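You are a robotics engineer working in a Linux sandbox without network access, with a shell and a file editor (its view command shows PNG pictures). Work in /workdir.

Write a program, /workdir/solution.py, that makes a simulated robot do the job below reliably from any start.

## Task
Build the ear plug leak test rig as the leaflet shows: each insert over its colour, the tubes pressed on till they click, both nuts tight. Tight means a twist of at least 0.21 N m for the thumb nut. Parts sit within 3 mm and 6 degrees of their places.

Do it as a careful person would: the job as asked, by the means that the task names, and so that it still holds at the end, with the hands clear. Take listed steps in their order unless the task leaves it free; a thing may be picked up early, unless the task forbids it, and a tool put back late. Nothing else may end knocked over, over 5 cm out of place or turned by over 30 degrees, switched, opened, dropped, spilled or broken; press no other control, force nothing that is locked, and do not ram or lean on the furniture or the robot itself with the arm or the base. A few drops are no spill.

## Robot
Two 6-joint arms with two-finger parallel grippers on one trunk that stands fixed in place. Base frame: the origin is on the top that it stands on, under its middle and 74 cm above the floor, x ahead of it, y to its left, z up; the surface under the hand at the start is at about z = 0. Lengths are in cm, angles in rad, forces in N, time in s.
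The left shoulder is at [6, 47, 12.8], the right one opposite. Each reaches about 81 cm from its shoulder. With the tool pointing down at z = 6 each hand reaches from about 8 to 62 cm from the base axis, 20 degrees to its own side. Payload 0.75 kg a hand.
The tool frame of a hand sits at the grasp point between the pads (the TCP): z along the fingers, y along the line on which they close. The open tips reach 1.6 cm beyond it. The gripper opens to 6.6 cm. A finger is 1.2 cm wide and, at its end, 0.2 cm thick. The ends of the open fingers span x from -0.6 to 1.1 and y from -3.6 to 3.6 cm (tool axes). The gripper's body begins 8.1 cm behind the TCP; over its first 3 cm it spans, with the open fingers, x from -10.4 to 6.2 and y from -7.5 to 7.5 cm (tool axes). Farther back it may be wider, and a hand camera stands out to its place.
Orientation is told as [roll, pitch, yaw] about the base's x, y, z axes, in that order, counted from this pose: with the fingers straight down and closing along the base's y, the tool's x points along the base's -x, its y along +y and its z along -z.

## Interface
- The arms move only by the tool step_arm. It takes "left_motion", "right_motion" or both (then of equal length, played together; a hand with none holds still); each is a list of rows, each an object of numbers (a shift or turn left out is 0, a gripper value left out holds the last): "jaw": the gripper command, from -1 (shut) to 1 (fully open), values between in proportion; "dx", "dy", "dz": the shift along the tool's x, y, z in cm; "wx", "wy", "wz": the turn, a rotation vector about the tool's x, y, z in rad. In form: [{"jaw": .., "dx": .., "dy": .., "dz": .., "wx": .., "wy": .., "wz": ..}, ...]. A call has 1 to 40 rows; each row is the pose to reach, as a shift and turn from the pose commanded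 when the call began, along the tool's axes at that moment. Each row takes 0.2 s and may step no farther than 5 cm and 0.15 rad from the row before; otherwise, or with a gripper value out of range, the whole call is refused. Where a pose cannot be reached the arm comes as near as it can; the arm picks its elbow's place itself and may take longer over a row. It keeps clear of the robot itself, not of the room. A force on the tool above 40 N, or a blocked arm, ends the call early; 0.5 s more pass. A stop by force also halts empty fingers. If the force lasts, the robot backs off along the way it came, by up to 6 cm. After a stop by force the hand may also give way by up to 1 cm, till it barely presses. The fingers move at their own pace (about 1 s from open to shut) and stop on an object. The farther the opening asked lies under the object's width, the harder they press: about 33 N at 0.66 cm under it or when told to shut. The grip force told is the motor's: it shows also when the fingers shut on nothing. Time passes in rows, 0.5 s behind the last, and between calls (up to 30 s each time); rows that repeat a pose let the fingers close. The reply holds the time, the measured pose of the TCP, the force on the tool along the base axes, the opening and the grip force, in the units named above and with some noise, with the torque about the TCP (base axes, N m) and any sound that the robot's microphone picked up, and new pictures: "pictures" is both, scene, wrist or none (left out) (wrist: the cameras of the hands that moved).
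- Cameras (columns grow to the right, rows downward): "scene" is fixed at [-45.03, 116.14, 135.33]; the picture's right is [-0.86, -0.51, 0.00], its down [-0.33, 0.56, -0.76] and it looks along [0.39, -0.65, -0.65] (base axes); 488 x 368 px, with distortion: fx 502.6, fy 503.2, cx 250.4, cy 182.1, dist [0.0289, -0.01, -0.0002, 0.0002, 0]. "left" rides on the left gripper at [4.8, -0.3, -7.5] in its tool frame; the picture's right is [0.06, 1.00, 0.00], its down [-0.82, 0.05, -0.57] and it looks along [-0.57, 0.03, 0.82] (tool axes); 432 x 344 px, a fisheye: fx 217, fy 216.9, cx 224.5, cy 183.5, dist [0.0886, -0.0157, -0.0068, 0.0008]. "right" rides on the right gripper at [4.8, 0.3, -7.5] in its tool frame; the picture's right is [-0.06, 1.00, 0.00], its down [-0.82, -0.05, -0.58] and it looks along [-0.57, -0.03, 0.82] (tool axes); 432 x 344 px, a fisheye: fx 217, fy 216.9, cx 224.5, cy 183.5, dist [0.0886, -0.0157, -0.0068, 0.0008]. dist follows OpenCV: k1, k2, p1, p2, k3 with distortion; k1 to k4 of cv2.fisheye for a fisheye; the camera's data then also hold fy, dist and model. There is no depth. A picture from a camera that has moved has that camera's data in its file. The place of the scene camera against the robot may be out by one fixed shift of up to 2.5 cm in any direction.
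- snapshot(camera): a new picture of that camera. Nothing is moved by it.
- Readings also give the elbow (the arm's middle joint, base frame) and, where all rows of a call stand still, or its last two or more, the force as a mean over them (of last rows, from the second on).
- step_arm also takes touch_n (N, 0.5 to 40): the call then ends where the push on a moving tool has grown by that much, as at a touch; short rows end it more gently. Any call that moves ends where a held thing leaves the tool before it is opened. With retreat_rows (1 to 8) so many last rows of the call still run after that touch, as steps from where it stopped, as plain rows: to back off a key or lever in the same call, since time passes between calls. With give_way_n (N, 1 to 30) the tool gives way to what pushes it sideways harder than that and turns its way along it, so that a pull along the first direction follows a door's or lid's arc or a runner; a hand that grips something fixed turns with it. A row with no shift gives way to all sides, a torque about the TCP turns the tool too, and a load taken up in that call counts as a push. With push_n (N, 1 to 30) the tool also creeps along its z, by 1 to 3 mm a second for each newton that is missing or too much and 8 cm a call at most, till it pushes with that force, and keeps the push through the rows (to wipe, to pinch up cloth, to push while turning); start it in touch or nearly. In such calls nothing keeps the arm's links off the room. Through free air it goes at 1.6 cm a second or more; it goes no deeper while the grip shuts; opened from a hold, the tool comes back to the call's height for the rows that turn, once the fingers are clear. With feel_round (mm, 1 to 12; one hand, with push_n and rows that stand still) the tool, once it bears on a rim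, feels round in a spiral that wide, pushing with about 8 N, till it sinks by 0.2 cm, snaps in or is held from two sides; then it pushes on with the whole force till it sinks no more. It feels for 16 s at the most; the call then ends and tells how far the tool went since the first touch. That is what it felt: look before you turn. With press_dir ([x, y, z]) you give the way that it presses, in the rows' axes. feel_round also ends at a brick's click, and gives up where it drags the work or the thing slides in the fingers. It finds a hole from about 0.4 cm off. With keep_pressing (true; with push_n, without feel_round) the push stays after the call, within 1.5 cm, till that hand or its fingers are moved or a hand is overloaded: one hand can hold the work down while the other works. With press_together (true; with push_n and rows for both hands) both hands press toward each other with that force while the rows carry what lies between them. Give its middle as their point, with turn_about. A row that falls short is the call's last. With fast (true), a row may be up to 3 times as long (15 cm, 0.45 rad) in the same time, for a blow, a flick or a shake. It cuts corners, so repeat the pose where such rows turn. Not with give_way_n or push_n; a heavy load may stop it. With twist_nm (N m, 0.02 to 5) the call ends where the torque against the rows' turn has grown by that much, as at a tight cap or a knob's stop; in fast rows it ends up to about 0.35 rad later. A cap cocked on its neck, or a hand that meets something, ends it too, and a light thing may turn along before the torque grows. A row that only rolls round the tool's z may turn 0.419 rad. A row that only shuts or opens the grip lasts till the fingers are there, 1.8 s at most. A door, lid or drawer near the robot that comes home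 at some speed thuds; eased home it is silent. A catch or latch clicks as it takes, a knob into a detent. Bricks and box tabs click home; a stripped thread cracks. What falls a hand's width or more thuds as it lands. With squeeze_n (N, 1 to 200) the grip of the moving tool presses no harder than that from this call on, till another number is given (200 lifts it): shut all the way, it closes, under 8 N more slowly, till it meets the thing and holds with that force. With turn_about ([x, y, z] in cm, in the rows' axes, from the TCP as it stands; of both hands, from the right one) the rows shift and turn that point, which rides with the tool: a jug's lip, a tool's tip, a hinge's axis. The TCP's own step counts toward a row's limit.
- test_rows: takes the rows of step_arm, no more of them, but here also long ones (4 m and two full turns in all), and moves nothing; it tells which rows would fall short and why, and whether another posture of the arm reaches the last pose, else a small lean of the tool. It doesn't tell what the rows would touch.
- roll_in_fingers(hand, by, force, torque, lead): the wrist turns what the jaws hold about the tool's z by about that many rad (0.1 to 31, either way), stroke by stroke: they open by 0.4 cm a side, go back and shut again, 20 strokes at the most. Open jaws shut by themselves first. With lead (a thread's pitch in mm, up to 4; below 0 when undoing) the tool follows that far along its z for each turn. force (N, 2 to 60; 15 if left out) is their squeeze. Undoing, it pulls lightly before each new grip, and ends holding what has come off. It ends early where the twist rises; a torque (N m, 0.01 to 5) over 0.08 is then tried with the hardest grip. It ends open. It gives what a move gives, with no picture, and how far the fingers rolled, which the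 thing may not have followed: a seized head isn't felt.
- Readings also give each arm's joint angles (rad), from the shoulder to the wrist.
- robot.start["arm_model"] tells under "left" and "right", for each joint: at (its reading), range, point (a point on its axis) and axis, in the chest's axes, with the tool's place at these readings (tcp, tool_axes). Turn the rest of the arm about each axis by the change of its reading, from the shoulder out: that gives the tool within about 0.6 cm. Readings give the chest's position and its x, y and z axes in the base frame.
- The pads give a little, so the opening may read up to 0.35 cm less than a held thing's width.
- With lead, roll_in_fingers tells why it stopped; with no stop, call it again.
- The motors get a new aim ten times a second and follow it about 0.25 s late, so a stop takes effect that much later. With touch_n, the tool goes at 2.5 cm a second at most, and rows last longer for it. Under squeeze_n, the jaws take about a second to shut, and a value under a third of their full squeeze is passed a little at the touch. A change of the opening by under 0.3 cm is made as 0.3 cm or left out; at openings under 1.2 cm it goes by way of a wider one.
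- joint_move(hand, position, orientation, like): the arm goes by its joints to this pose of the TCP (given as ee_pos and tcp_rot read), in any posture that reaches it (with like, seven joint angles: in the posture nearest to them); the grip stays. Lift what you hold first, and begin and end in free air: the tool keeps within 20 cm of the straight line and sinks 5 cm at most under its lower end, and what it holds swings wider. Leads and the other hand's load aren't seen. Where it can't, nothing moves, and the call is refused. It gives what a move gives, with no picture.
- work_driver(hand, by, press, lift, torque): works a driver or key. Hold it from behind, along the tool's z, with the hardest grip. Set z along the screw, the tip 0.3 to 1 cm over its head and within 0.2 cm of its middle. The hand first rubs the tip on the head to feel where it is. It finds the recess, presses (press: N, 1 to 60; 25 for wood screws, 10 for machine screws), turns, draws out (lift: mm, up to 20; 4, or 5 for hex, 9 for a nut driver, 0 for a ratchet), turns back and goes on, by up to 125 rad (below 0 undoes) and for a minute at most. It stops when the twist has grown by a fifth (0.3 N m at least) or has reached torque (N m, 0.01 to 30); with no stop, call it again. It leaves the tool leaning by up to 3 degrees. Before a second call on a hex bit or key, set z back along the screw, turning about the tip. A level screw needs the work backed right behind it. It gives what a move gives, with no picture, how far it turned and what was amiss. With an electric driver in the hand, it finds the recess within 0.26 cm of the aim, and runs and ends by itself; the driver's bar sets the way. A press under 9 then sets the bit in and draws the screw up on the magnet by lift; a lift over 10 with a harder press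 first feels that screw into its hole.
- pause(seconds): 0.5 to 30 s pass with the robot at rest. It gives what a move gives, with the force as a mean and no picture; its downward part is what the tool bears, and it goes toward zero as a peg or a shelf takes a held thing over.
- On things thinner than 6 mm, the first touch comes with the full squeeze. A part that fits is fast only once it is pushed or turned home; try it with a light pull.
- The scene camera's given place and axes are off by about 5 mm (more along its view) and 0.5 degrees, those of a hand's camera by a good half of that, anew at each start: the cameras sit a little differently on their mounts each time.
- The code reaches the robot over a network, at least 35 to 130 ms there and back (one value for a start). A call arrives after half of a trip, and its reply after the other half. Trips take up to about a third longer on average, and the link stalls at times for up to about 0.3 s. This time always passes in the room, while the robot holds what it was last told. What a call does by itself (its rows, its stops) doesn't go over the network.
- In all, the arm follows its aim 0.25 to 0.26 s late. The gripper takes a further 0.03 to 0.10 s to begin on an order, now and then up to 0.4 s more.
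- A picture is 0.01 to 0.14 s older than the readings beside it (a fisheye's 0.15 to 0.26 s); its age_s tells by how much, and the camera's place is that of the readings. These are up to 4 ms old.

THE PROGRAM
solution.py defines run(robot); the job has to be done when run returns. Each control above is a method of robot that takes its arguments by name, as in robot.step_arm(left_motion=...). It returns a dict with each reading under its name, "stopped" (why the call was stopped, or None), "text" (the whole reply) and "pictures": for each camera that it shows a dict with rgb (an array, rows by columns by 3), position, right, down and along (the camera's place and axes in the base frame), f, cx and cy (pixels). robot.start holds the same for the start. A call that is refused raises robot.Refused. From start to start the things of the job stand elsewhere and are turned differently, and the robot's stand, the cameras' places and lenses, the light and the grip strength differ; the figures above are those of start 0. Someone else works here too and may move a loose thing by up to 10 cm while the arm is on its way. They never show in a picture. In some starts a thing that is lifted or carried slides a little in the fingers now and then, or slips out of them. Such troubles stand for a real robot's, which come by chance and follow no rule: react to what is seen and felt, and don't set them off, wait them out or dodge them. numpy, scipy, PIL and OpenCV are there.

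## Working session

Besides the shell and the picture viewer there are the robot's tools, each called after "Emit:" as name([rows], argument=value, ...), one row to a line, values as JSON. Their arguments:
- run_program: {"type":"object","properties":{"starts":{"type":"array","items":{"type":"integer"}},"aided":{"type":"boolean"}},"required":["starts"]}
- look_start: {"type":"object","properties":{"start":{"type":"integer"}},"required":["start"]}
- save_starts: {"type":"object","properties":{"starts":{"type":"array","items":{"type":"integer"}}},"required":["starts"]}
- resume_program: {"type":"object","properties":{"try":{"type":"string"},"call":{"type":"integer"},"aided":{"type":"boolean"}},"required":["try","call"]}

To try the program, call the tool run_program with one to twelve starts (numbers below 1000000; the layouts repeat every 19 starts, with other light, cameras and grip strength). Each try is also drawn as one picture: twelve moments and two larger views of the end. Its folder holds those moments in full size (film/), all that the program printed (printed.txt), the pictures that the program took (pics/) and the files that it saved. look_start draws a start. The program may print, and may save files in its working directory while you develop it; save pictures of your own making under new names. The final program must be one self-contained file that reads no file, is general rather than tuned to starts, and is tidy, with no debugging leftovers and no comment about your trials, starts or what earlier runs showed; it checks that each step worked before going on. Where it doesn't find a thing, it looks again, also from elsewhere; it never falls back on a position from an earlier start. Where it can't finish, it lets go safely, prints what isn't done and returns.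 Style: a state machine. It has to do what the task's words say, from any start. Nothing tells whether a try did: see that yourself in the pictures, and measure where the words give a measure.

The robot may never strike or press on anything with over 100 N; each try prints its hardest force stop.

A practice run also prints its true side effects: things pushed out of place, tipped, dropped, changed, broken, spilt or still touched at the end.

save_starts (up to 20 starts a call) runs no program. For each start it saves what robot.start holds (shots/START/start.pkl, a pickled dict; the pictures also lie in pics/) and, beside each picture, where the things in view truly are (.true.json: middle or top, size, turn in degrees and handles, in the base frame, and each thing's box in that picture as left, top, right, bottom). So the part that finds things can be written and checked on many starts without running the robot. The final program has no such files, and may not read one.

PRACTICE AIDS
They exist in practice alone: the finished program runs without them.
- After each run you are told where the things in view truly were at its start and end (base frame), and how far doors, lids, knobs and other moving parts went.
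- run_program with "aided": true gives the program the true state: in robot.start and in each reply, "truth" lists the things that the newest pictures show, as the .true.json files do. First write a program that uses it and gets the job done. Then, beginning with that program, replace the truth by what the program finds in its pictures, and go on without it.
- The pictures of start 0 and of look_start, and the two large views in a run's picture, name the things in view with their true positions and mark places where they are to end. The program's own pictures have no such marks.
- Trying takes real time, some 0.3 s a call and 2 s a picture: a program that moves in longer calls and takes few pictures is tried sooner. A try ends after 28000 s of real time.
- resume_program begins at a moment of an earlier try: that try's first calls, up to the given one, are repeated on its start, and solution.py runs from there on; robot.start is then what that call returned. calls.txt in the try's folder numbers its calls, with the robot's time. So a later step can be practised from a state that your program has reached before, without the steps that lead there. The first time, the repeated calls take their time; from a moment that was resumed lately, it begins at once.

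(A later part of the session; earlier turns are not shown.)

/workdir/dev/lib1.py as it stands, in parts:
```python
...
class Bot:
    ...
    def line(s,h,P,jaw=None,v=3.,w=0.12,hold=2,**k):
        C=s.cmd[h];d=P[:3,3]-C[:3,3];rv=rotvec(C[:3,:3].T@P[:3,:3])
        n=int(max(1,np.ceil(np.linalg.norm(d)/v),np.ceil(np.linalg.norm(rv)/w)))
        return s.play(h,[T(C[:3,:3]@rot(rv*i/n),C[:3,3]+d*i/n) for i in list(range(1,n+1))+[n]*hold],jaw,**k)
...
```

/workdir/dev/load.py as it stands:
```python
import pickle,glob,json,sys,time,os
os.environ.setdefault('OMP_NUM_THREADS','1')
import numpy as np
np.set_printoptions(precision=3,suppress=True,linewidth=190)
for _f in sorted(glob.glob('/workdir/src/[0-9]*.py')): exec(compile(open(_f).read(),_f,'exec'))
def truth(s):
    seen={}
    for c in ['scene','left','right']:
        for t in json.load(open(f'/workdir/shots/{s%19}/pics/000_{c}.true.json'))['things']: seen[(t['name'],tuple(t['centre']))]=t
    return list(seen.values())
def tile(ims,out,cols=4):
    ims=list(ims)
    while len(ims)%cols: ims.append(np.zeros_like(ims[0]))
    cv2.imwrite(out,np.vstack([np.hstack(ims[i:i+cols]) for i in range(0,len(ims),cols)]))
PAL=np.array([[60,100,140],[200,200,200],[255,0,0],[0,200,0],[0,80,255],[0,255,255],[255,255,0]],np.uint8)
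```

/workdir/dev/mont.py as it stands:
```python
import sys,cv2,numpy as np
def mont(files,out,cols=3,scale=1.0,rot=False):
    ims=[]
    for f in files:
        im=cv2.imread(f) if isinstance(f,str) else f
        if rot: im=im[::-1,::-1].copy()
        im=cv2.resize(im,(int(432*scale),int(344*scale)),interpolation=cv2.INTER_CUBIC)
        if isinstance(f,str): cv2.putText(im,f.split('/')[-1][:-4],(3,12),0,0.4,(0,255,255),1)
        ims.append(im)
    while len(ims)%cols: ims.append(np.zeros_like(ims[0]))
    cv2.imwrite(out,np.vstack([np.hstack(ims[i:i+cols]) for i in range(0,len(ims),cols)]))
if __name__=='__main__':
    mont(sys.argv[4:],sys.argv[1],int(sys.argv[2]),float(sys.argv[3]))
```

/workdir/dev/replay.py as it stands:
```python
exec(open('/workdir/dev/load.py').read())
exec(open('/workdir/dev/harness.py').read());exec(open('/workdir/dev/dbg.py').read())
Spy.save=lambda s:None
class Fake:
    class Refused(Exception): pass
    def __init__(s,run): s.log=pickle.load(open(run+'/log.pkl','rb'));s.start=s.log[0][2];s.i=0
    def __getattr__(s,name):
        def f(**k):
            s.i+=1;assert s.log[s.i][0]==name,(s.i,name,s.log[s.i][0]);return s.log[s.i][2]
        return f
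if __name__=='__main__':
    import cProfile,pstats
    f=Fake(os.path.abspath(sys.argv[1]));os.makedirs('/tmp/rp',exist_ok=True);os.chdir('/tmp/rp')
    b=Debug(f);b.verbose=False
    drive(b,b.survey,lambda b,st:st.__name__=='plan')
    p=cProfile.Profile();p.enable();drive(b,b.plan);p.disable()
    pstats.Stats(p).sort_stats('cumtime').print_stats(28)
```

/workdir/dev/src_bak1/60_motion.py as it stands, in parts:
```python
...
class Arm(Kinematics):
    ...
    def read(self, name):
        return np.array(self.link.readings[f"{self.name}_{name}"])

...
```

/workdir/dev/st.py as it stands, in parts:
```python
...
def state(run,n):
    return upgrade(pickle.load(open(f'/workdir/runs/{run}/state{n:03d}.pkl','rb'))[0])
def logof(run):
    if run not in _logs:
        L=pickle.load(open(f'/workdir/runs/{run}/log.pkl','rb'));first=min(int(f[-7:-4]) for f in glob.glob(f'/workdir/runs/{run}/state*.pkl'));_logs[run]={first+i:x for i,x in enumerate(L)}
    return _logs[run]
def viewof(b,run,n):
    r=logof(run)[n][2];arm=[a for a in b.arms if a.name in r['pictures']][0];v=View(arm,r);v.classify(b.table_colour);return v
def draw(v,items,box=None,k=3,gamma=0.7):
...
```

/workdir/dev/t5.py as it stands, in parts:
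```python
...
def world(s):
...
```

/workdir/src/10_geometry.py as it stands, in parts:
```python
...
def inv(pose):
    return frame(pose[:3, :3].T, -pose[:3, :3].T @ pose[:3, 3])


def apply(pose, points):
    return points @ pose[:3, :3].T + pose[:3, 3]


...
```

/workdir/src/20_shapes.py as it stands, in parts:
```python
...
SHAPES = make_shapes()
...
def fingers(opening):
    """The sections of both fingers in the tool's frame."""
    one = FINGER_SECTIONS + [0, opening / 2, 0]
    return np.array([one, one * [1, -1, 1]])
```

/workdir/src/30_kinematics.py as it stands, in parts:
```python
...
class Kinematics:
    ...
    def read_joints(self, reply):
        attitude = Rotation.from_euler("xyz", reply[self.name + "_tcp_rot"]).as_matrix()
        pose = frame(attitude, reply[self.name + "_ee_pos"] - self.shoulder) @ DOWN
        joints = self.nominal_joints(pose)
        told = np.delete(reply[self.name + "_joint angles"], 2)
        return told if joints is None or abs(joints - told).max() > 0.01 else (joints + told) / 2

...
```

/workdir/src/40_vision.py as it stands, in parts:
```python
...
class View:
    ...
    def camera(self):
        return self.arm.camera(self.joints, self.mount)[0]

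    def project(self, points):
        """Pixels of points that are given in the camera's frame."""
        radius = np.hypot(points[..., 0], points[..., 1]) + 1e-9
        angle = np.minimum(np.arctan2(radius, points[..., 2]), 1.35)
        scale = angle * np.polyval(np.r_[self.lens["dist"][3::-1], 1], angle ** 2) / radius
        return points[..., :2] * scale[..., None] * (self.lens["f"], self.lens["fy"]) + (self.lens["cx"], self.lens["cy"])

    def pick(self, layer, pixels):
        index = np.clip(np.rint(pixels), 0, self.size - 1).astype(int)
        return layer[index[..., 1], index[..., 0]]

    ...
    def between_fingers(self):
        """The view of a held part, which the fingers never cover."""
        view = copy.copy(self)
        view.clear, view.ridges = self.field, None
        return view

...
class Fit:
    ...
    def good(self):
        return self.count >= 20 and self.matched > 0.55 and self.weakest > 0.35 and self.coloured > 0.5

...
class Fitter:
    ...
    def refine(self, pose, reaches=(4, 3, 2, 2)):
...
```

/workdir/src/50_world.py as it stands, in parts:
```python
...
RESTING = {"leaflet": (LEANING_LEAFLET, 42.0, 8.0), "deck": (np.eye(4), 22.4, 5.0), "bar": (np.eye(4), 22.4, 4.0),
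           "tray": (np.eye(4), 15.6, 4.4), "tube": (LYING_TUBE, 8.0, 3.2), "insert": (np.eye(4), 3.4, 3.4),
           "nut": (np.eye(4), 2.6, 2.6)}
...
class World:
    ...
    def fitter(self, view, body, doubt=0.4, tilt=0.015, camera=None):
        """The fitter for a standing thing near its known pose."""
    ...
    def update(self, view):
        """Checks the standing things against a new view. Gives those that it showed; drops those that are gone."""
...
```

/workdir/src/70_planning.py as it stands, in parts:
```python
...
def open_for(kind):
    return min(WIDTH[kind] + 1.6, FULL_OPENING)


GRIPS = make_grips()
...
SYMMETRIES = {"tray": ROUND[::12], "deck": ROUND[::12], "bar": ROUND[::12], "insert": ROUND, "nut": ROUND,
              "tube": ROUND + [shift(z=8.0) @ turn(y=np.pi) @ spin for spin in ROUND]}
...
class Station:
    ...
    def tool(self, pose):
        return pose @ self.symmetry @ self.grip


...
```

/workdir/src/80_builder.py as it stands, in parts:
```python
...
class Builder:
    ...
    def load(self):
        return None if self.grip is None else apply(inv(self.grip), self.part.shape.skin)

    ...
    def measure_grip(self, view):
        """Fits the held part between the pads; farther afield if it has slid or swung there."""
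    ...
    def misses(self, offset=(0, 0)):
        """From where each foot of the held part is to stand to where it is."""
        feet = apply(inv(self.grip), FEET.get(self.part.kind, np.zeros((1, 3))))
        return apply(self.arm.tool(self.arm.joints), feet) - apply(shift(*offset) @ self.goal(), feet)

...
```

View /workdir/dev/m.png

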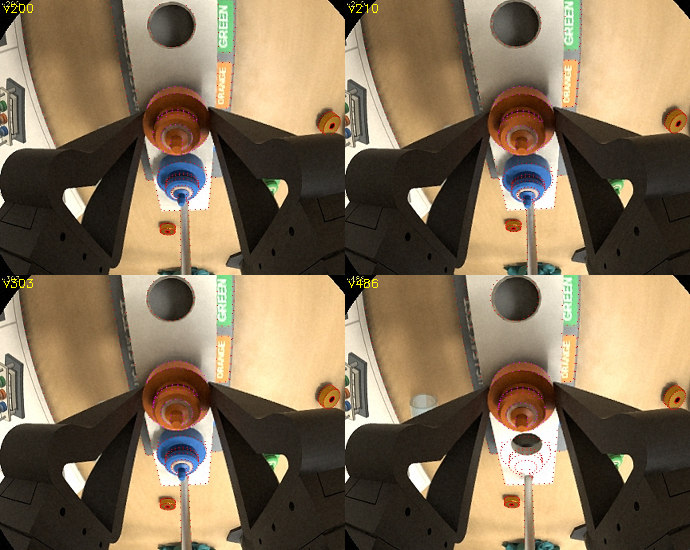

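```bash
cd /workdir && cat > dev/q.py <<'EOF'
exec(open('/workdir/dev/st.py').read())
b=state('045_start26',211);a=b.arm;T=a.tool(a.joints)
print(apply(inv(T)@b.world.base.pose,np.array([[-9.8,0,19],[9.8,0,19]])))
EOF
python dev/q.py;  sed -n '/^#344/,$p' runs/045_start22/log.txt | cut -c1-200 | grep -v "plan\|advance" | head -75
```

```text
[[-10.24   0.13  -9.13]
 [  9.34   0.1  -10.14]]
#344 t850/776 recover fit the tube at x = 5.2
   #346 look nn
#346 t854/779 search fit the tube at x = 5.2
   #349 look bn
    left [11.48  7.55  1.55] cost 3.9 3.1 tilt 33 h 5.5 4.9 
#349 t864/790 approach fit the tube at x = 5.2
   #353 look bt
#353 t884/802 grasp fit the tube at x = 5.2
   #361 look b grip d [-0.1 -0.8  0.1  1.   0.5 -0.9]
#361 t905/815 carry fit the tube at x = 5.2
   #364 look blb grip d [-0.1  2.1  0.  -2.7 -0.   0.2]
   #366 look blb grip d [ 0.  -1.7 -0.   2.5 -0.  -0.5] miss [[-1.42, 3.8, 4.93]] Fz -4.4
#366 t923/832 seat fit the tube at x = 5.2
   #378 look blb grip d [ 0.8 -9.9  0.1 13.3  1.   1.6]
   #386 look blb grip d [-1.   1.6 -0.  -5.5 -1.4  0.6] miss [[0.82, -5.93, 1.0]] Fz -0.8
   #395 look blb grip d [0.6 0.1 0.  0.1 0.8 0.1] miss [[0.22, -1.44, 0.94]] Fz 3.1
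   #406 look blb grip d [-0.3  0.8 -0.  -0.8 -0.3 -0.1] miss [[0.29, -0.7, 0.73]] Fz -0.7
   #417 look blb miss [[-1.23, -0.73, 0.55]] Fz 2.9
   #419 look blb miss [[-0.57, -0.68, 0.55]] Fz 0.9
   #422 look blb miss [[0.02, -1.67, 0.62]] Fz 3.3
   #425 look blb miss [[-1.54, -1.3, 0.5]] Fz 2.7
SETBACK Setback (fit the tube at x = 5.2): the part is blocked
#426 t996/948 recover fit the tube at x = 5.2
   #428 look blb grip d [ 0.7 -0.3  0.   0.5  1.  -0.2] miss [[-1.64, 2.33, 5.74]] Fz -3.3
#428 t1001/954 reroute fit the tube at x = 5.2
    left [11.52  7.59  1.55] cost 3.9 1.2 tilt 41 h 5.5 5.5 [16.47 10.3 ]
#428 t1001/955 carry fit the tube at x = 5.2
   #431 look b grip d [-0.3  2.   0.  -3.1 -0.5 -0.6] miss [[-0.76, -1.29, 5.52]] Fz 0.5
#431 t1016/968 seat fit the tube at x = 5.2
#437 t1034/983 release fit the tube at x = 5.2
   #440 look bt
    right [17.92 14.12  1.55] cost 1.3 1.4 tilt 45 h 5.5 3.4 
#440 t1040/989 approach fit the tube at x = 5.2
   #444 look nnt
#444 t1061/1002 grasp fit the tube at x = 5.2
   #452 look nn UNSEEN
SETBACK Setback (fit the tube at x = 5.2): the part does not show in the hand
#452 t1079/1016 recover fit the tube at x = 5.2
   #453 look nn UNSEEN
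#453 t1082/1021 reroute fit the tube at x = 5.2
    right [17.94 14.1   1.55] cost 1.3 1.1 tilt 45 h 5.5 5.5 [ 15.53 -23.7 ]
#453 t1082/1022 carry fit the tube at x = 5.2
   #455 look b grip d [ 0.4 -0.8  0.1  1.4 -0.4 -0.6] miss [[2.46, 1.07, 5.69]] Fz -1.1
#455 t1093/1031 seat fit the tube at x = 5.2
#461 t1108/1042 release fit the tube at x = 5.2
   #464 look bt
    right [ 14.03 -19.97   1.55] cost 1.1 1.5 tilt -58 h 5.5 6.4 
#464 t1115/1047 approach fit the tube at x = 5.2
   #467 look bbt
#467 t1126/1052 grasp fit the tube at x = 5.2
   #475 look bb
#475 t1143/1063 carry fit the tube at x = 5.2
   #477 look b
   #479 look b miss [[0.35, -0.62, 6.34]] Fz 0.1
#479 t1158/1077 seat fit the tube at x = 5.2
   #486 look bl UNSEEN miss [[-0.39, 0.67, 0.48]] Fz -1.0
SETBACK Setback (fit the tube at x = 5.2): the part does not show in the hand
#486 t1168/1089 recover fit the tube at x = 5.2
   #488 look b miss [[0.33, -1.15, 7.33]] Fz -2.4
#488 t1176/1097 reroute fit the tube at x = 5.2
    right [ 14.05 -19.97   1.55] cost 1.1 1.3 tilt -57 h 5.5 6.4 
#488 t1176/1098 carry fit the tube at x = 5.2
   #490 look b
   #492 look b miss [[0.39, 0.17, 6.42]] Fz -1.3
#492 t1188/1110 seat fit the tube at x = 5.2
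   #499 look bl UNSEEN miss [[0.39, 0.51, 0.39]] Fz -0.8
SETBACK Setback (fit the tube at x = 5.2): the part does not show in the hand
#499 t1198/1120 recover fit the tube at x = 5.2
   #501 look b grip d [ 0.6  1.1 -0.  -0.9  0.8 -0.2] miss [[0.54, -1.55, 7.35]] Fz -0.1
#501 t1207/1128 reroute fit the tube at x = 5.2
    right [ 14.05 -19.97   1.55] cost 1.1 1.2 tilt -58 h 5.5 6.4 
#501 t1207/1129 carry fit the tube at x = 5.2
   #503 look b grip d [-0.  -1.2  0.   1.  -0.   0.2]
   #505 look b miss [[0.53, 0.09, 6.44]] Fz 0.6
#505 t1219/1140 seat fit the tube at x = 5.2
```

```bash
cd /workdir && sed -n '/^#505/,$p' runs/045_start22/log.txt | cut -c1-200 | grep -v "plan\|advance" | head -24; grep -n -B6 -m1 SETBACK runs/045_start22/log.txt | cut -c1-200; cd runs/045_start22; python ../../dev/mont.py ../../dev/m.png 3 1.0 v366.jpg v378.jpg v425.jpg v452.jpg v486.jpg v501.jpg
```

```text
#505 t1219/1140 seat fit the tube at x = 5.2
   #514 look bl UNSEEN miss [[-0.77, 0.59, 0.28]] Fz -1.1
SETBACK Setback (fit the tube at x = 5.2): the part does not show in the hand
#514 t1231/1153 recover fit the tube at x = 5.2
   #516 look b miss [[-0.59, -0.63, 7.16]] Fz 0.6
#516 t1240/1162 reroute fit the tube at x = 5.2
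    right [ 14.05 -19.97   1.55] cost 1.1 1.2 tilt -57 h 5.5 6.4 
#516 t1240/1162 carry fit the tube at x = 5.2
   #518 look b
   #520 look b base d 0.4 -0.0 -0.1 miss [[1.04, -0.63, 6.44]] Fz -0.9
#520 t1252/1173 seat fit the tube at x = 5.2
   #527 look b base d 0.4 0.2 -0.1 UNSEEN miss [[0.11, 1.53, 0.54]] Fz -0.2
SETBACK Setback (fit the tube at x = 5.2): the part does not show in the hand
#527 t1262/1184 recover fit the tube at x = 5.2
   #529 look b base d 0.3 -0.3 -0.1 grip d [ 0.2  1.2 -0.  -1.1  0.3 -0.2] miss [[0.28, -1.55, 7.38]] Fz -0.9
#529 t1271/1191 reroute fit the tube at x = 5.2
SETBACK Setback (fit the tube at x = 5.2): there is no spot to pass the part on
#529 t1271/1195 recover fit the tube at x = 5.2
   #530 look b base d 0.3 -0.5 -0.1 miss [[0.53, -0.75, 7.48]] Fz -0.4
#530 t1278/1200 reroute fit the tube at x = 5.2
SETBACK Setback (fit the tube at x = 5.2): there is no spot to pass the part on
#530 t1278/1202 recover fit the tube at x = 5.2
   #531 look b base d 0.4 -0.3 -0.1 miss [[0.8, 0.03, 7.56]] Fz -0.4
#531 t1283/1206 reroute fit the tube at x = 5.2
140-    right [18.05 13.94  1.55] cost 1.4 1.4 tilt 45 h 5.5 3.4 
141-#340 t830/761 approach fit the tube at x = 5.2
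142-   #344 look nn GONE Body(kind='tube', tone='grey', pose=array([[ 0.  ,  0.93,  0.38, 16.54],
143-       [-0.  , -0.38,  0.93, 10.24],
144-       [ 1.  ,  0.  ,  0.  ,  1.55],
145-       [ 0.  ,  0.  ,  0.  ,  1.  ]]), seat=None, sightings=[])
146:SETBACK Setback (fit the tube at x = 5.2): the part is not where it was
```

View /workdir/dev/m.png

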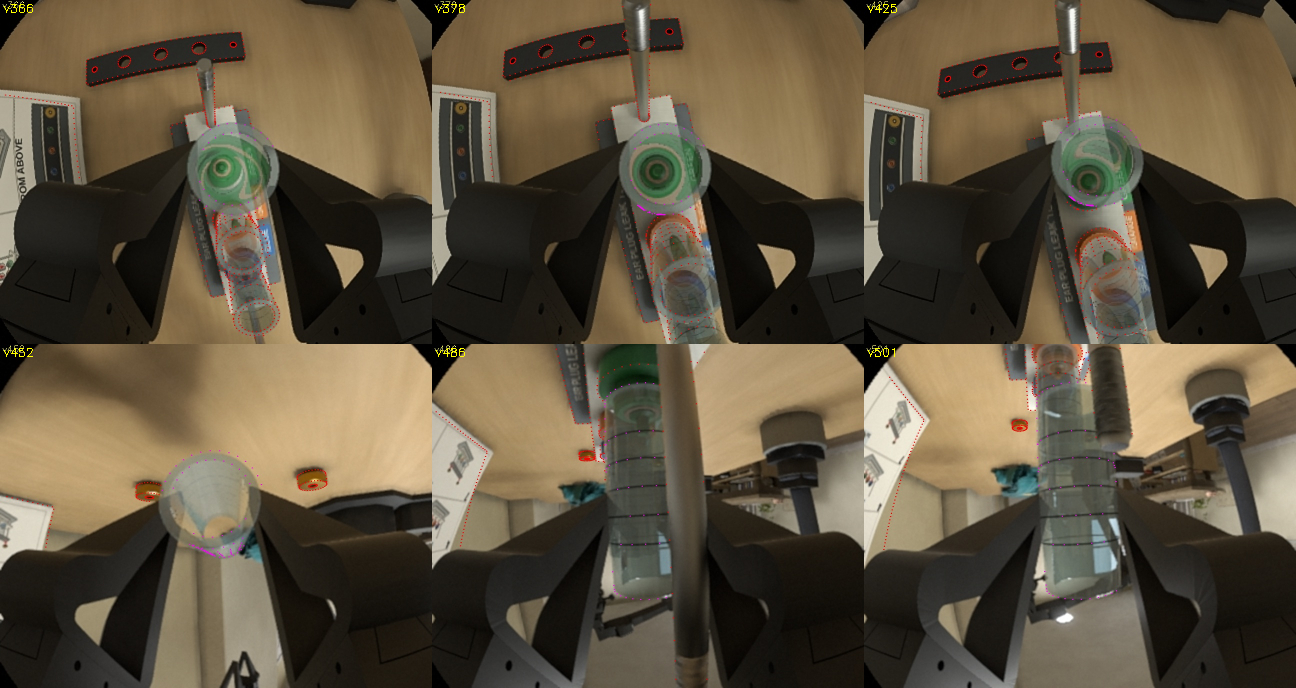

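```bash
cd /workdir
cat > dev/q.py <<'EOF'
exec(open('/workdir/dev/st.py').read())
# post top in the tool frame while blocked
b=state('045_start26',387);a=b.arm;L=logof('045_start26')
for n in (394,405,411,418,424,431,439,445,453,460,477,483,485):
    T=a.tool(a.read_joints(L[n][2]));print(n,apply(inv(T)@b.world.base.pose,np.array([-9.8,0,19])),L[n][2]['right_force'])
for kind in GRIPS:
    lows=[]
    for c,g in GRIPS[kind]:
        for s in SYMMETRIES[kind]:
            t=RESTING[kind][0]@s@g
            if t[2,2]<=-0.45 and abs(t[2,1])<=0.1: lows.append(round(apply(t,fingers(open_for(kind)))[...,2].min(),2))
    print(kind,sorted(set(map(float,lows))))
EOF
python dev/q.py; sed -n '/fit the tray/p;/^#53/,/deck/p' runs/045_start23/log.txt | cut -c1-200 | head -30; grep -A4 "seat fit the tray" runs/045_start2[026]/log.txt | cut -c1-200
```

```text
394 [-9.79  0.1  -9.41] [2.7, 4.3, 3.5]
405 [-9.81  0.02 -9.38] [0.7, 1.2, 10.1]
411 [-9.84  0.12 -9.37] [0.3, 2.1, 12.4]
418 [-9.83  0.1  -9.41] [-0.5, -2.5, 6.9]
424 [-9.76  0.01 -9.39] [3.2, 3.6, 1.3]
431 [-9.93 -0.09 -9.36] [-1.4, -1.9, 4.2]
439 [-9.91 -0.05 -9.39] [0.4, 1.3, 7.9]
445 [-9.86 -0.01 -9.41] [0.4, -0.6, 7.7]
453 [-9.87  0.13 -9.43] [-0.5, -1.1, 9.9]
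460 [-9.79  0.13 -9.36] [-0.8, -0.9, 7.9]
477 [-9.81  0.08 -9.41] [2.4, 0.9, 15.0]
483 [-9.9  -0.1  -9.39] [-0.8, 1.1, 10.9]
485 [-9.97 -0.06 -9.36] [0.7, 2.6, 17.0]
tray [1.0]
deck [0.15]
bar [0.15]
insert [1.3, 1.31, 1.33, 1.35]
tube [0.2, 0.28, 0.32, 0.4, 0.41]
nut [0.18, 0.23, 0.4]
#0 t0/0 survey fit the tray at x = 0.0
#38 t115/107 plan fit the tray at x = 0.0
#38 t115/108 approach fit the tray at x = 0.0
#41 t148/124 grasp fit the tray at x = 0.0
#49 t168/137 carry fit the tray at x = 0.0
#53 t180/147 seat fit the tray at x = 0.0
#53 t180/147 seat fit the tray at x = 0.0
   #64 look bi grip d [ 0.1 -1.   0.2 -0.6 -0.1  0.7] miss [[-0.88, 1.38, 0.25], [-0.04, 1.43, 0.49]] Fz -0.4
   #74 look bi grip d [-0.  -0.9  0.   0.4  0.  -0. ] miss [[0.54, -1.45, 0.19], [0.71, -1.41, 0.47]] Fz 0.2
   #84 look bi miss [[1.27, -1.16, 0.62], [1.27, -1.16, 0.6]] Fz 1.5
   #90 look bi miss [[0.47, 0.58, 0.19], [0.7, 0.59, 0.09]] Fz 3.3
#91 t224/189 release fit the tray at x = 0.0
#91 t224/189 release fit the tray at x = 0.0
   #94 look blttii
#94 t232/195 plan fit the tray at x = 0.0
#94 t232/195 plan fit the tray at x = 0.0
#94 t232/195 check fit the tray at x = 0.0
#94 t232/195 check fit the tray at x = 0.0
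#94 t232/196 advance fit the tray at x = 0.0
#94 t232/196 advance fit the tray at x = 0.0
#94 t232/196 plan fit the deck at x = 0.0
#536 t1306/1170 carry fit the nut at x = 9.8
   #538 look b
   #540 look l miss [[-1.2, -0.97, 1.8]] Fz 1.5
#540 t1321/1182 seat fit the nut at x = 9.8
   #548 look l grip d [ 0.1  0.1  0.  -1.  -0.   0.5] miss [[-0.12, 1.11, 0.72]] Fz -5.9
#549 t1333/1198 release fit the nut at x = 9.8
   #552 look l
#552 t1339/1202 plan fit the nut at x = 9.8
#552 t1339/1202 check fit the nut at x = 9.8
runs/045_start20/log.txt:#53 t169/133 seat fit the tray at x = 0.0
runs/045_start20/log.txt-   #64 look bdn miss [[-0.89, 1.19, 0.19], [0.04, 1.17, 0.44]] Fz 1.0
runs/045_start20/log.txt-   #74 look bdn grip d [ 0.4 -2.5  0.3  2.7 -0.2 -1.9] miss [[1.2, 3.3, -0.25], [0.09, 3.1, 0.53]] Fz -1.0
runs/045_start20/log.txt-   #84 look bdn miss [[1.59, 0.15, 0.18], [1.5, 0.15, 0.22]] Fz -0.1
runs/045_start20/log.txt-#85 t204/166 release fit the tray at x = 0.0
--
runs/045_start22/log.txt:#53 t174/143 seat fit the tray at x = 0.0
runs/045_start22/log.txt-   #61 look bbtti miss [[-0.21, -0.7, 0.08], [-0.5, -0.72, 0.16]] Fz -1.7
runs/045_start22/log.txt-#62 t188/155 release fit the tray at x = 0.0
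runs/045_start22/log.txt-   #65 look blbtiii
runs/045_start22/log.txt-#65 t196/160 plan fit the tray at x = 0.0
--
runs/045_start26/log.txt:#54 t180/144 seat fit the tray at x = 0.0
runs/045_start26/log.txt-   #65 look bbtii miss [[0.19, -2.02, 0.31], [0.43, -2.01, 0.48]] Fz 1.6
runs/045_start26/log.txt-   #72 look bbtii miss [[0.56, -0.88, 0.33], [0.63, -0.88, 0.45]] Fz -1.1
runs/045_start26/log.txt-   #82 look bbtii miss [[1.6, -1.32, 0.24], [1.86, -1.31, 0.42]] Fz -1.5
runs/045_start26/log.txt-   #92 look bbtii miss [[1.5, 0.95, 0.16], [1.43, 0.95, 0.16]] Fz -2.0
```

```bash
cd /workdir && cat > dev/q.py <<'EOF'
exec(open('/workdir/dev/st.py').read())
for t in truth(4):
    if 'tray' in t['name'] or 'base' in t['name']: print(t)
ims=[]
for run,ns in(('045_start23',(53,64,90,94)),('045_start26',(65,92))):
  for n in ns:
    im=logof(run)[n][2]['pictures'];im=list(im.values())[0]['rgb'][...,::-1]
    ims.append(cv2.resize(im[:260,60:400],None,fx=1.5,fy=1.5,interpolation=cv2.INTER_CUBIC))
tile(ims,'dev/m.png',3)
EOF
python dev/q.py
```

```text
{'name': 'leak rig base', 'centre': [28.0, -2.6, 9.5], 'size': [23.6, 10.0, 19.0], 'yaw': -88.0, 'tilt': 0, 'foot_top_z': [0.0, 19.0], 'box': [311, 28, 486, 133]}
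{'name': 'drip tray', 'centre': [13.5, -0.4, 1.3], 'size': [15.6, 4.4, 2.6], 'yaw': -120.0, 'tilt': 0, 'foot_top_z': [0.0, 2.6], 'box': [349, -50, 445, 50]}
```

View /workdir/dev/m.png

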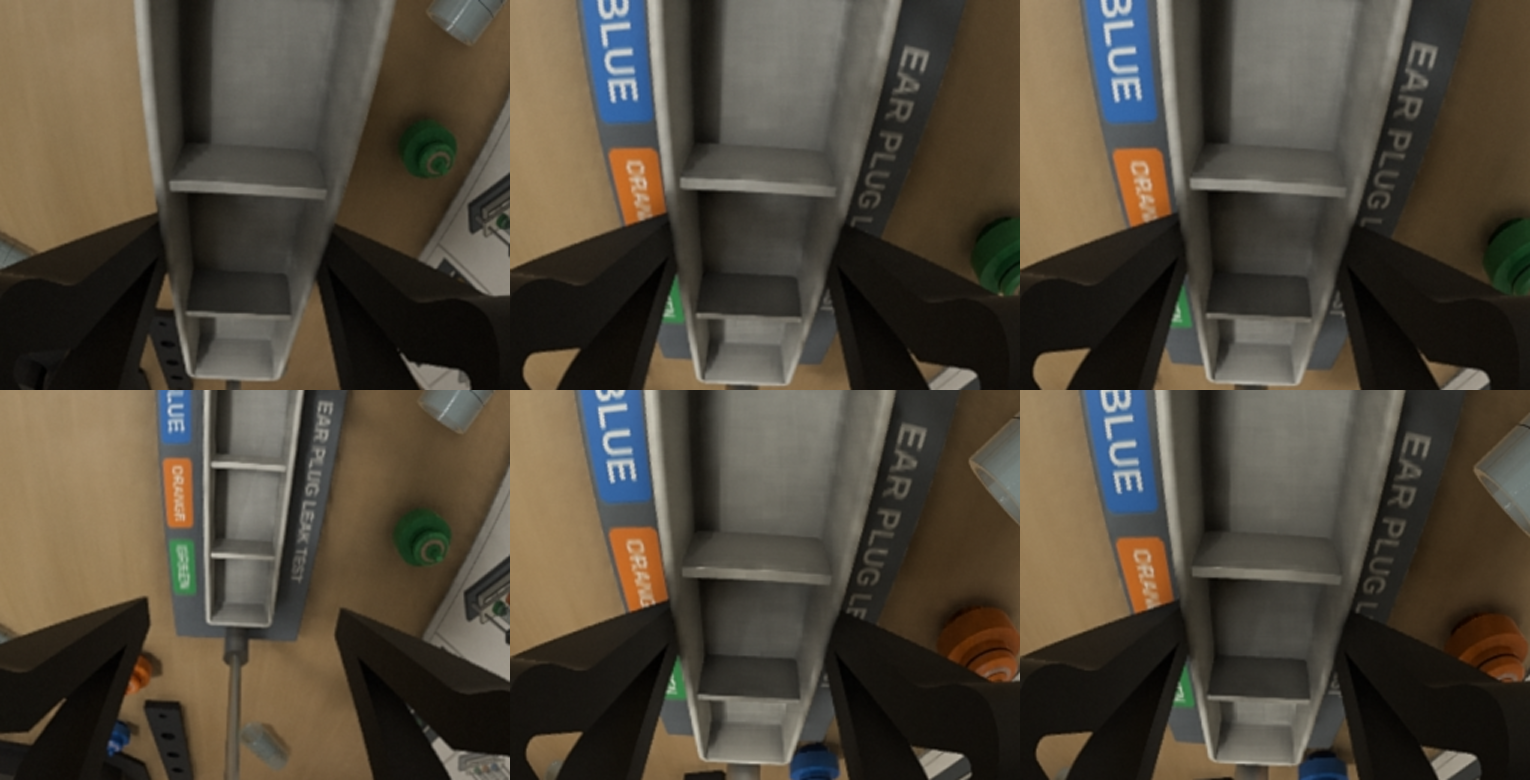

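```bash
cd /workdir && cat > dev/q.py <<'EOF'
exec(open('/workdir/dev/load.py').read())
# rectified top views of the bare base at several heights, averaged over close views
outs=[]
C=[]
for d in sorted(glob.glob('runs/007_start*')):
    w,V=pickle.load(open(d+'/world.pkl','rb'));b=w.base;b.shape=SHAPES['base']
    for x in w.bodies: x.shape=SHAPES[x.kind]
    for v in V:
        c=v.camera();e=apply(inv(b.pose),c[:3,3])
        f=w.fitter(v,b,0.15);fit=f.refine(f.guess)
        if fit.good() and fit.count>200: C.append((e,v,fit))
print(len(C))
xs=np.arange(-12.5,12.5,0.02);ys=np.arange(3.6,-3.6,-0.02);X,Y=np.meshgrid(xs,ys)
for z in(2.0,):
  for name,sel in(('above',lambda e:abs(e[0])<6 and abs(e[1])<9),('x-',lambda e:e[0]<-10 and abs(e[1])<12),('x+',lambda e:e[0]>10 and abs(e[1])<12),('y-',lambda e:e[1]<-12 and abs(e[0])<8)):
    acc=[]
    for e,v,fit in C:
        if not sel(e): continue
        px=v.project(apply(fit.pose,np.dstack([X,Y,0*X+z]))).astype(np.float32)
        im=cv2.remap(v.lens['rgb'].astype(np.float32).mean(2),px,None,cv2.INTER_CUBIC);ok=v.pick(v.clear,px)
        im=np.where(ok,im/np.median(im[ok]),np.nan);acc.append(im)
    print(name,len(acc))
    m=np.nan_to_num(np.nanmedian(acc,0),nan=1);o=cv2.cvtColor(np.clip((m-0.55)*300,0,255).astype(np.uint8),cv2.COLOR_GRAY2BGR)
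    for x in(-8.4,-8,-7.8,7.8,8,8.4): cv2.line(o,(int((x+12.5)/.02),150),(int((x+12.5)/.02),165),(0,0,255),1)
    for y in(-2.8,-2.4,-2.2,2.2,2.4,2.8): cv2.line(o,(600,int((3.6-y)/.02)),(615,int((3.6-y)/.02)),(0,0,255),1)
    outs.append(o)
tile(outs,'dev/m.png',1)
EOF
python dev/q.py 2>&1 | grep -v Warn
```

```text
136
above 4
x- 34
x+ 36
y- 14
```

View /workdir/dev/m.png

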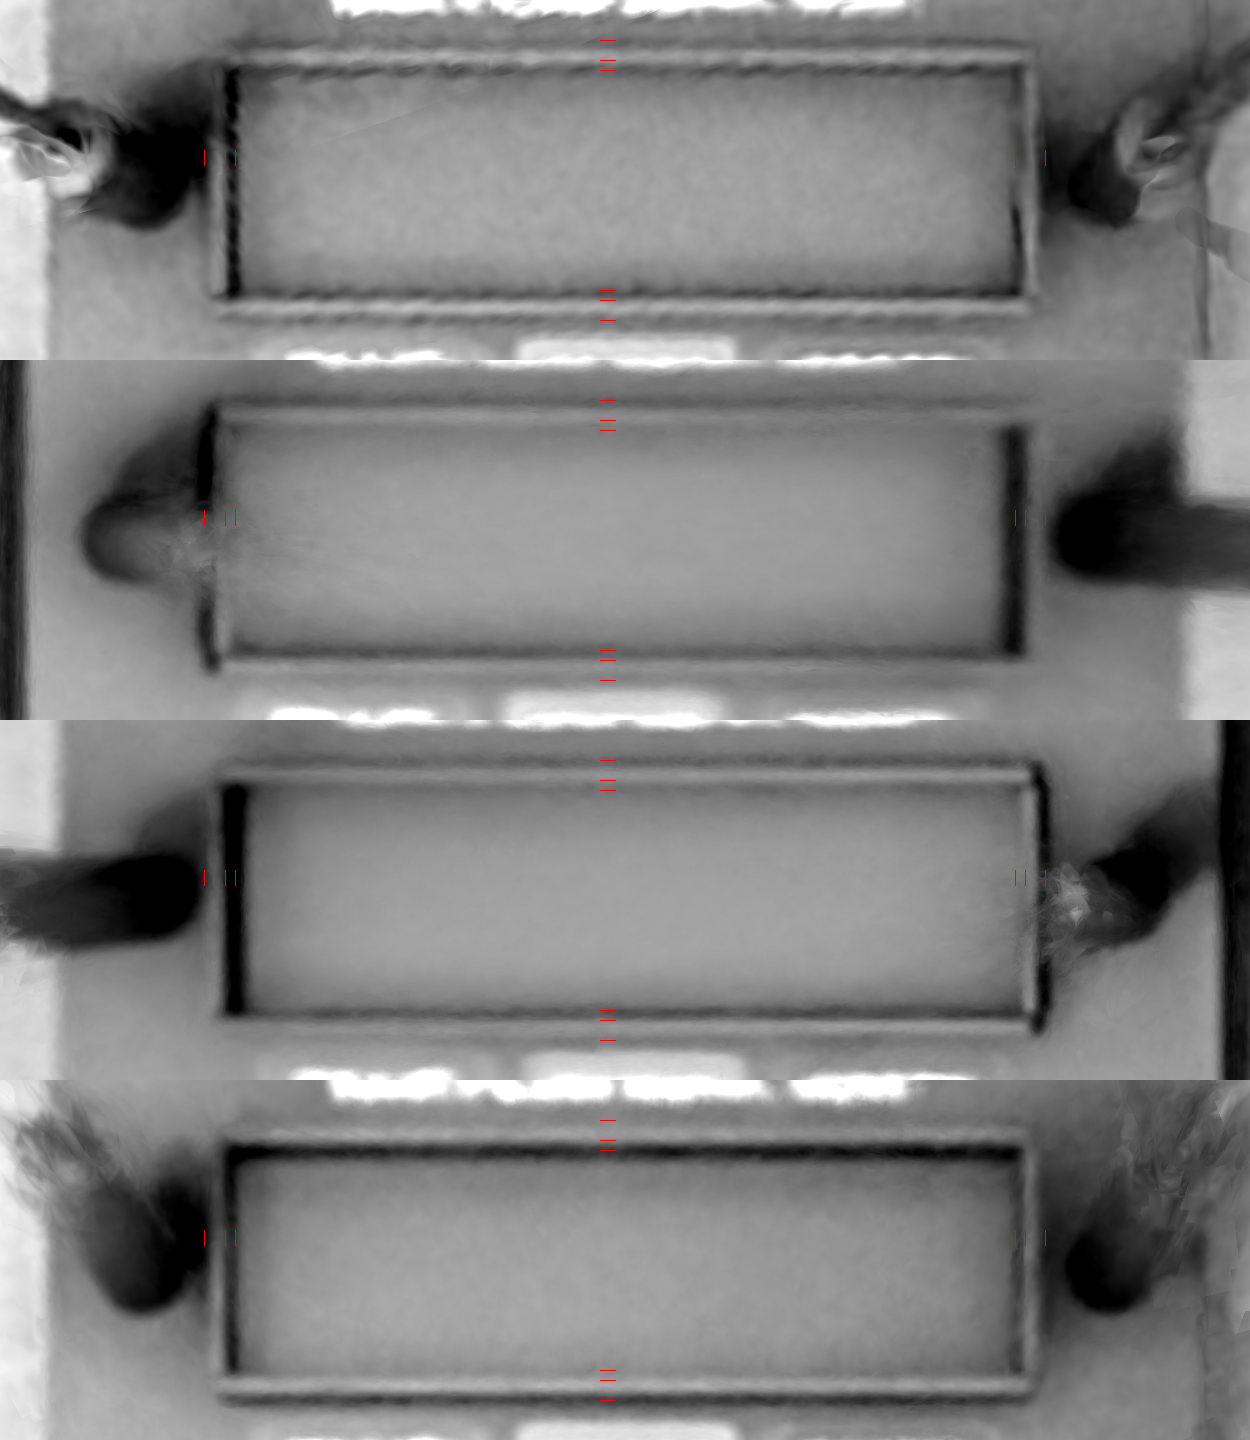

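```bash
cd /workdir && cat > dev/q.py <<'EOF'
exec(open('/workdir/dev/st.py').read())
run,n0,n1=sys.argv[1],int(sys.argv[2]),int(sys.argv[3])
b=state(run,n0);L=logof(run);a=b.arm;B=b.world.base.pose
for n in range(n0,n1):
    nm,k,r=L[n];b.link.readings.update(r)
    if r.get('pictures'): b.view=viewof(b,run,n);b.measure_grip(b.view)
    m=b.misses()@B[:3,:3]*10;T=a.tool(a.joints);P=apply(inv(T)@B,np.array([[-9.8,0,19],[9.8,0,19]]))
    print(n,nm[:4],'P' if r.get('pictures') else ' ',m.round(1).tolist(),r[a.name+'_force'],r[a.name+'_gripper_width'],P.round(1).tolist() if r.get('pictures') else '')
EOF
python dev/q.py 045_start23 53 93
```

```text
53 step P [[0.4, -1.1, 102.3], [0.4, -0.8, 102.7]] [1.5, -3.1, -0.4] 4.22 [[8.3, 0.2, -6.6], [-10.7, -0.0, -2.0]]
54 step   [[0.9, -0.3, 10.3], [0.9, -0.7, 10.0]] [0.2, -1.1, 2.9] 4.22 
55 join   [[0.0, 1.0, 5.6], [0.0, 0.7, 6.3]] [2.6, -4.8, 0.6] 4.22 
56 join   [[-0.1, 0.9, 6.5], [-0.1, 0.7, 7.1]] [-2.2, 5.2, -2.5] 4.22 
57 join   [[0.9, 0.8, 6.6], [0.9, 1.9, 7.3]] [1.6, -1.1, 2.0] 4.22 
58 join   [[-1.5, -0.7, 4.0], [-1.5, -0.4, 3.6]] [1.7, -4.3, 0.3] 4.22 
59 join   [[-1.2, -0.5, 5.8], [-1.2, -1.1, 5.3]] [-0.8, 1.6, -1.3] 4.22 
60 join   [[0.9, 0.5, 6.6], [0.9, 1.2, 7.3]] [-0.4, 1.2, -0.7] 4.22 
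61 join   [[1.7, -0.8, 4.5], [1.6, -1.3, 6.2]] [2.1, -2.4, 4.4] 4.22 
62 join   [[1.0, -0.5, 4.6], [1.0, -1.0, 5.9]] [-3.6, 6.3, 0.4] 4.22 
63 join   [[0.9, -0.2, 3.1], [0.9, 0.3, 4.4]] [0.9, -2.1, 4.7] 4.22 
64 step P [[-1.0, -0.4, 2.6], [-1.0, 0.4, 5.2]] [0.8, -2.0, -0.4] 4.22 [[5.9, 0.2, -16.2], [-13.1, -0.0, -11.6]]
65 join   [[-0.8, 0.8, 5.2], [-0.8, 1.3, 4.6]] [-4.0, 8.8, -1.7] 4.22 
66 join   [[-0.7, 0.3, 5.8], [-0.7, 0.2, 5.1]] [-2.4, 5.8, -3.0] 4.22 
67 join   [[-0.4, 1.2, 6.1], [-0.4, 1.0, 5.4]] [0.8, -1.1, -2.4] 4.22 
68 join   [[0.6, 0.9, 6.6], [0.6, 0.9, 6.8]] [4.9, -8.6, -0.6] 4.22 
69 join   [[0.5, 0.9, 5.7], [0.5, 0.9, 6.0]] [1.7, -3.8, -0.1] 4.22 
70 join   [[-0.5, 0.3, 5.8], [-0.5, 0.2, 5.5]] [-2.3, 3.5, -1.6] 4.22 
71 join   [[1.2, 0.7, 4.6], [1.2, 0.9, 5.3]] [-1.4, 3.7, 0.9] 4.22 
72 join   [[1.1, 0.7, 4.2], [1.1, 0.8, 4.9]] [1.2, -1.6, 4.0] 4.22 
73 join   [[0.9, 0.7, 3.5], [0.9, 0.7, 4.0]] [-0.5, -1.4, 5.8] 4.22 
74 step P [[1.3, 0.7, 2.1], [1.3, 0.8, 5.0]] [0.9, -1.6, 0.2] 4.22 [[6.3, -0.0, -16.2], [-12.8, -0.1, -11.9]]
75 join   [[0.2, 0.5, 4.8], [0.2, 0.5, 5.5]] [-3.3, 8.5, -1.3] 4.22 
76 join   [[-0.2, 0.1, 5.3], [-0.2, 0.1, 4.9]] [-4.0, 7.9, -0.8] 4.22 
77 join   [[-0.1, 0.8, 5.2], [-0.1, 0.6, 5.0]] [3.6, -8.0, -1.4] 4.22 
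78 join   [[-0.6, 0.7, 6.4], [-0.6, 0.6, 6.3]] [3.6, -8.0, -0.8] 4.22 
79 join   [[0.5, 1.1, 7.9], [0.5, 1.1, 8.3]] [-1.7, 3.5, -1.6] 4.22 
80 join   [[0.2, 1.8, 7.2], [0.2, 1.7, 7.6]] [-0.7, 1.6, 4.2] 4.22 
81 join   [[0.2, 1.8, 7.1], [0.2, 1.6, 7.5]] [0.2, -1.7, 4.7] 4.22 
82 join   [[0.2, 1.7, 6.1], [0.2, 1.5, 6.5]] [0.4, -0.7, 11.5] 4.22 
83 join   [[1.5, 1.6, 5.2], [1.5, 1.4, 6.8]] [0.8, 0.2, 15.3] 4.22 
84 step P [[1.4, 1.6, 6.5], [1.4, 1.5, 6.5]] [0.8, 1.7, 1.5] 4.22 [[6.6, -0.1, -16.0], [-12.6, -0.1, -11.7]]
85 join   [[-0.2, 0.4, 5.9], [-0.2, 0.2, 6.0]] [4.4, -8.5, -0.6] 4.22 
86 join   [[-0.6, 0.3, 6.2], [-0.6, 0.2, 6.3]] [3.2, -7.1, -1.4] 4.22 
87 join   [[-1.7, 0.0, 1.8], [-1.7, -0.1, 1.5]] [0.5, -2.3, 4.6] 4.22 
88 join   [[-0.5, 0.5, 4.7], [-0.5, 0.3, 4.4]] [-2.7, 6.3, -2.5] 4.22 
89 join   [[-0.8, 0.6, 1.8], [-0.8, 0.5, 1.5]] [-0.1, -0.5, 8.7] 4.22 
90 step P [[-0.6, 0.7, 2.2], [-0.6, 0.7, 1.5]] [2.6, -3.4, 3.3] 4.22 [[6.3, -0.0, -16.3], [-12.8, -0.1, -12.1]]
91 step   [[-1.0, 0.6, 1.9], [-1.0, 0.7, 1.8]] [4.5, -8.7, 0.5] 4.22 
92 step   [[-0.9, 0.1, 1.6], [-0.9, 0.0, 1.9]] [-2.4, 2.1, -1.5] 6.02 
```

```bash
cd /workdir && cat > dev/q.py <<'EOF'
exec(open('/workdir/dev/st.py').read())
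ims=[]
for run,n0,n in(('045_start23',91,90),('045_start22',62,61)):
    b=state(run,n0);v=viewof(b,run,n);C=inv(v.camera());b.measure_grip(v);print(b.aside)
    ims.append(draw(v.between_fingers(),[v.loads[0],(b.world.base.shape,C@b.world.base.pose)],(90,0,380,300),3))
tile(ims,'dev/m.png',2)
EOF
python dev/q.py
```

```text
[-0. -0.]
[-0.01  0.04]
```

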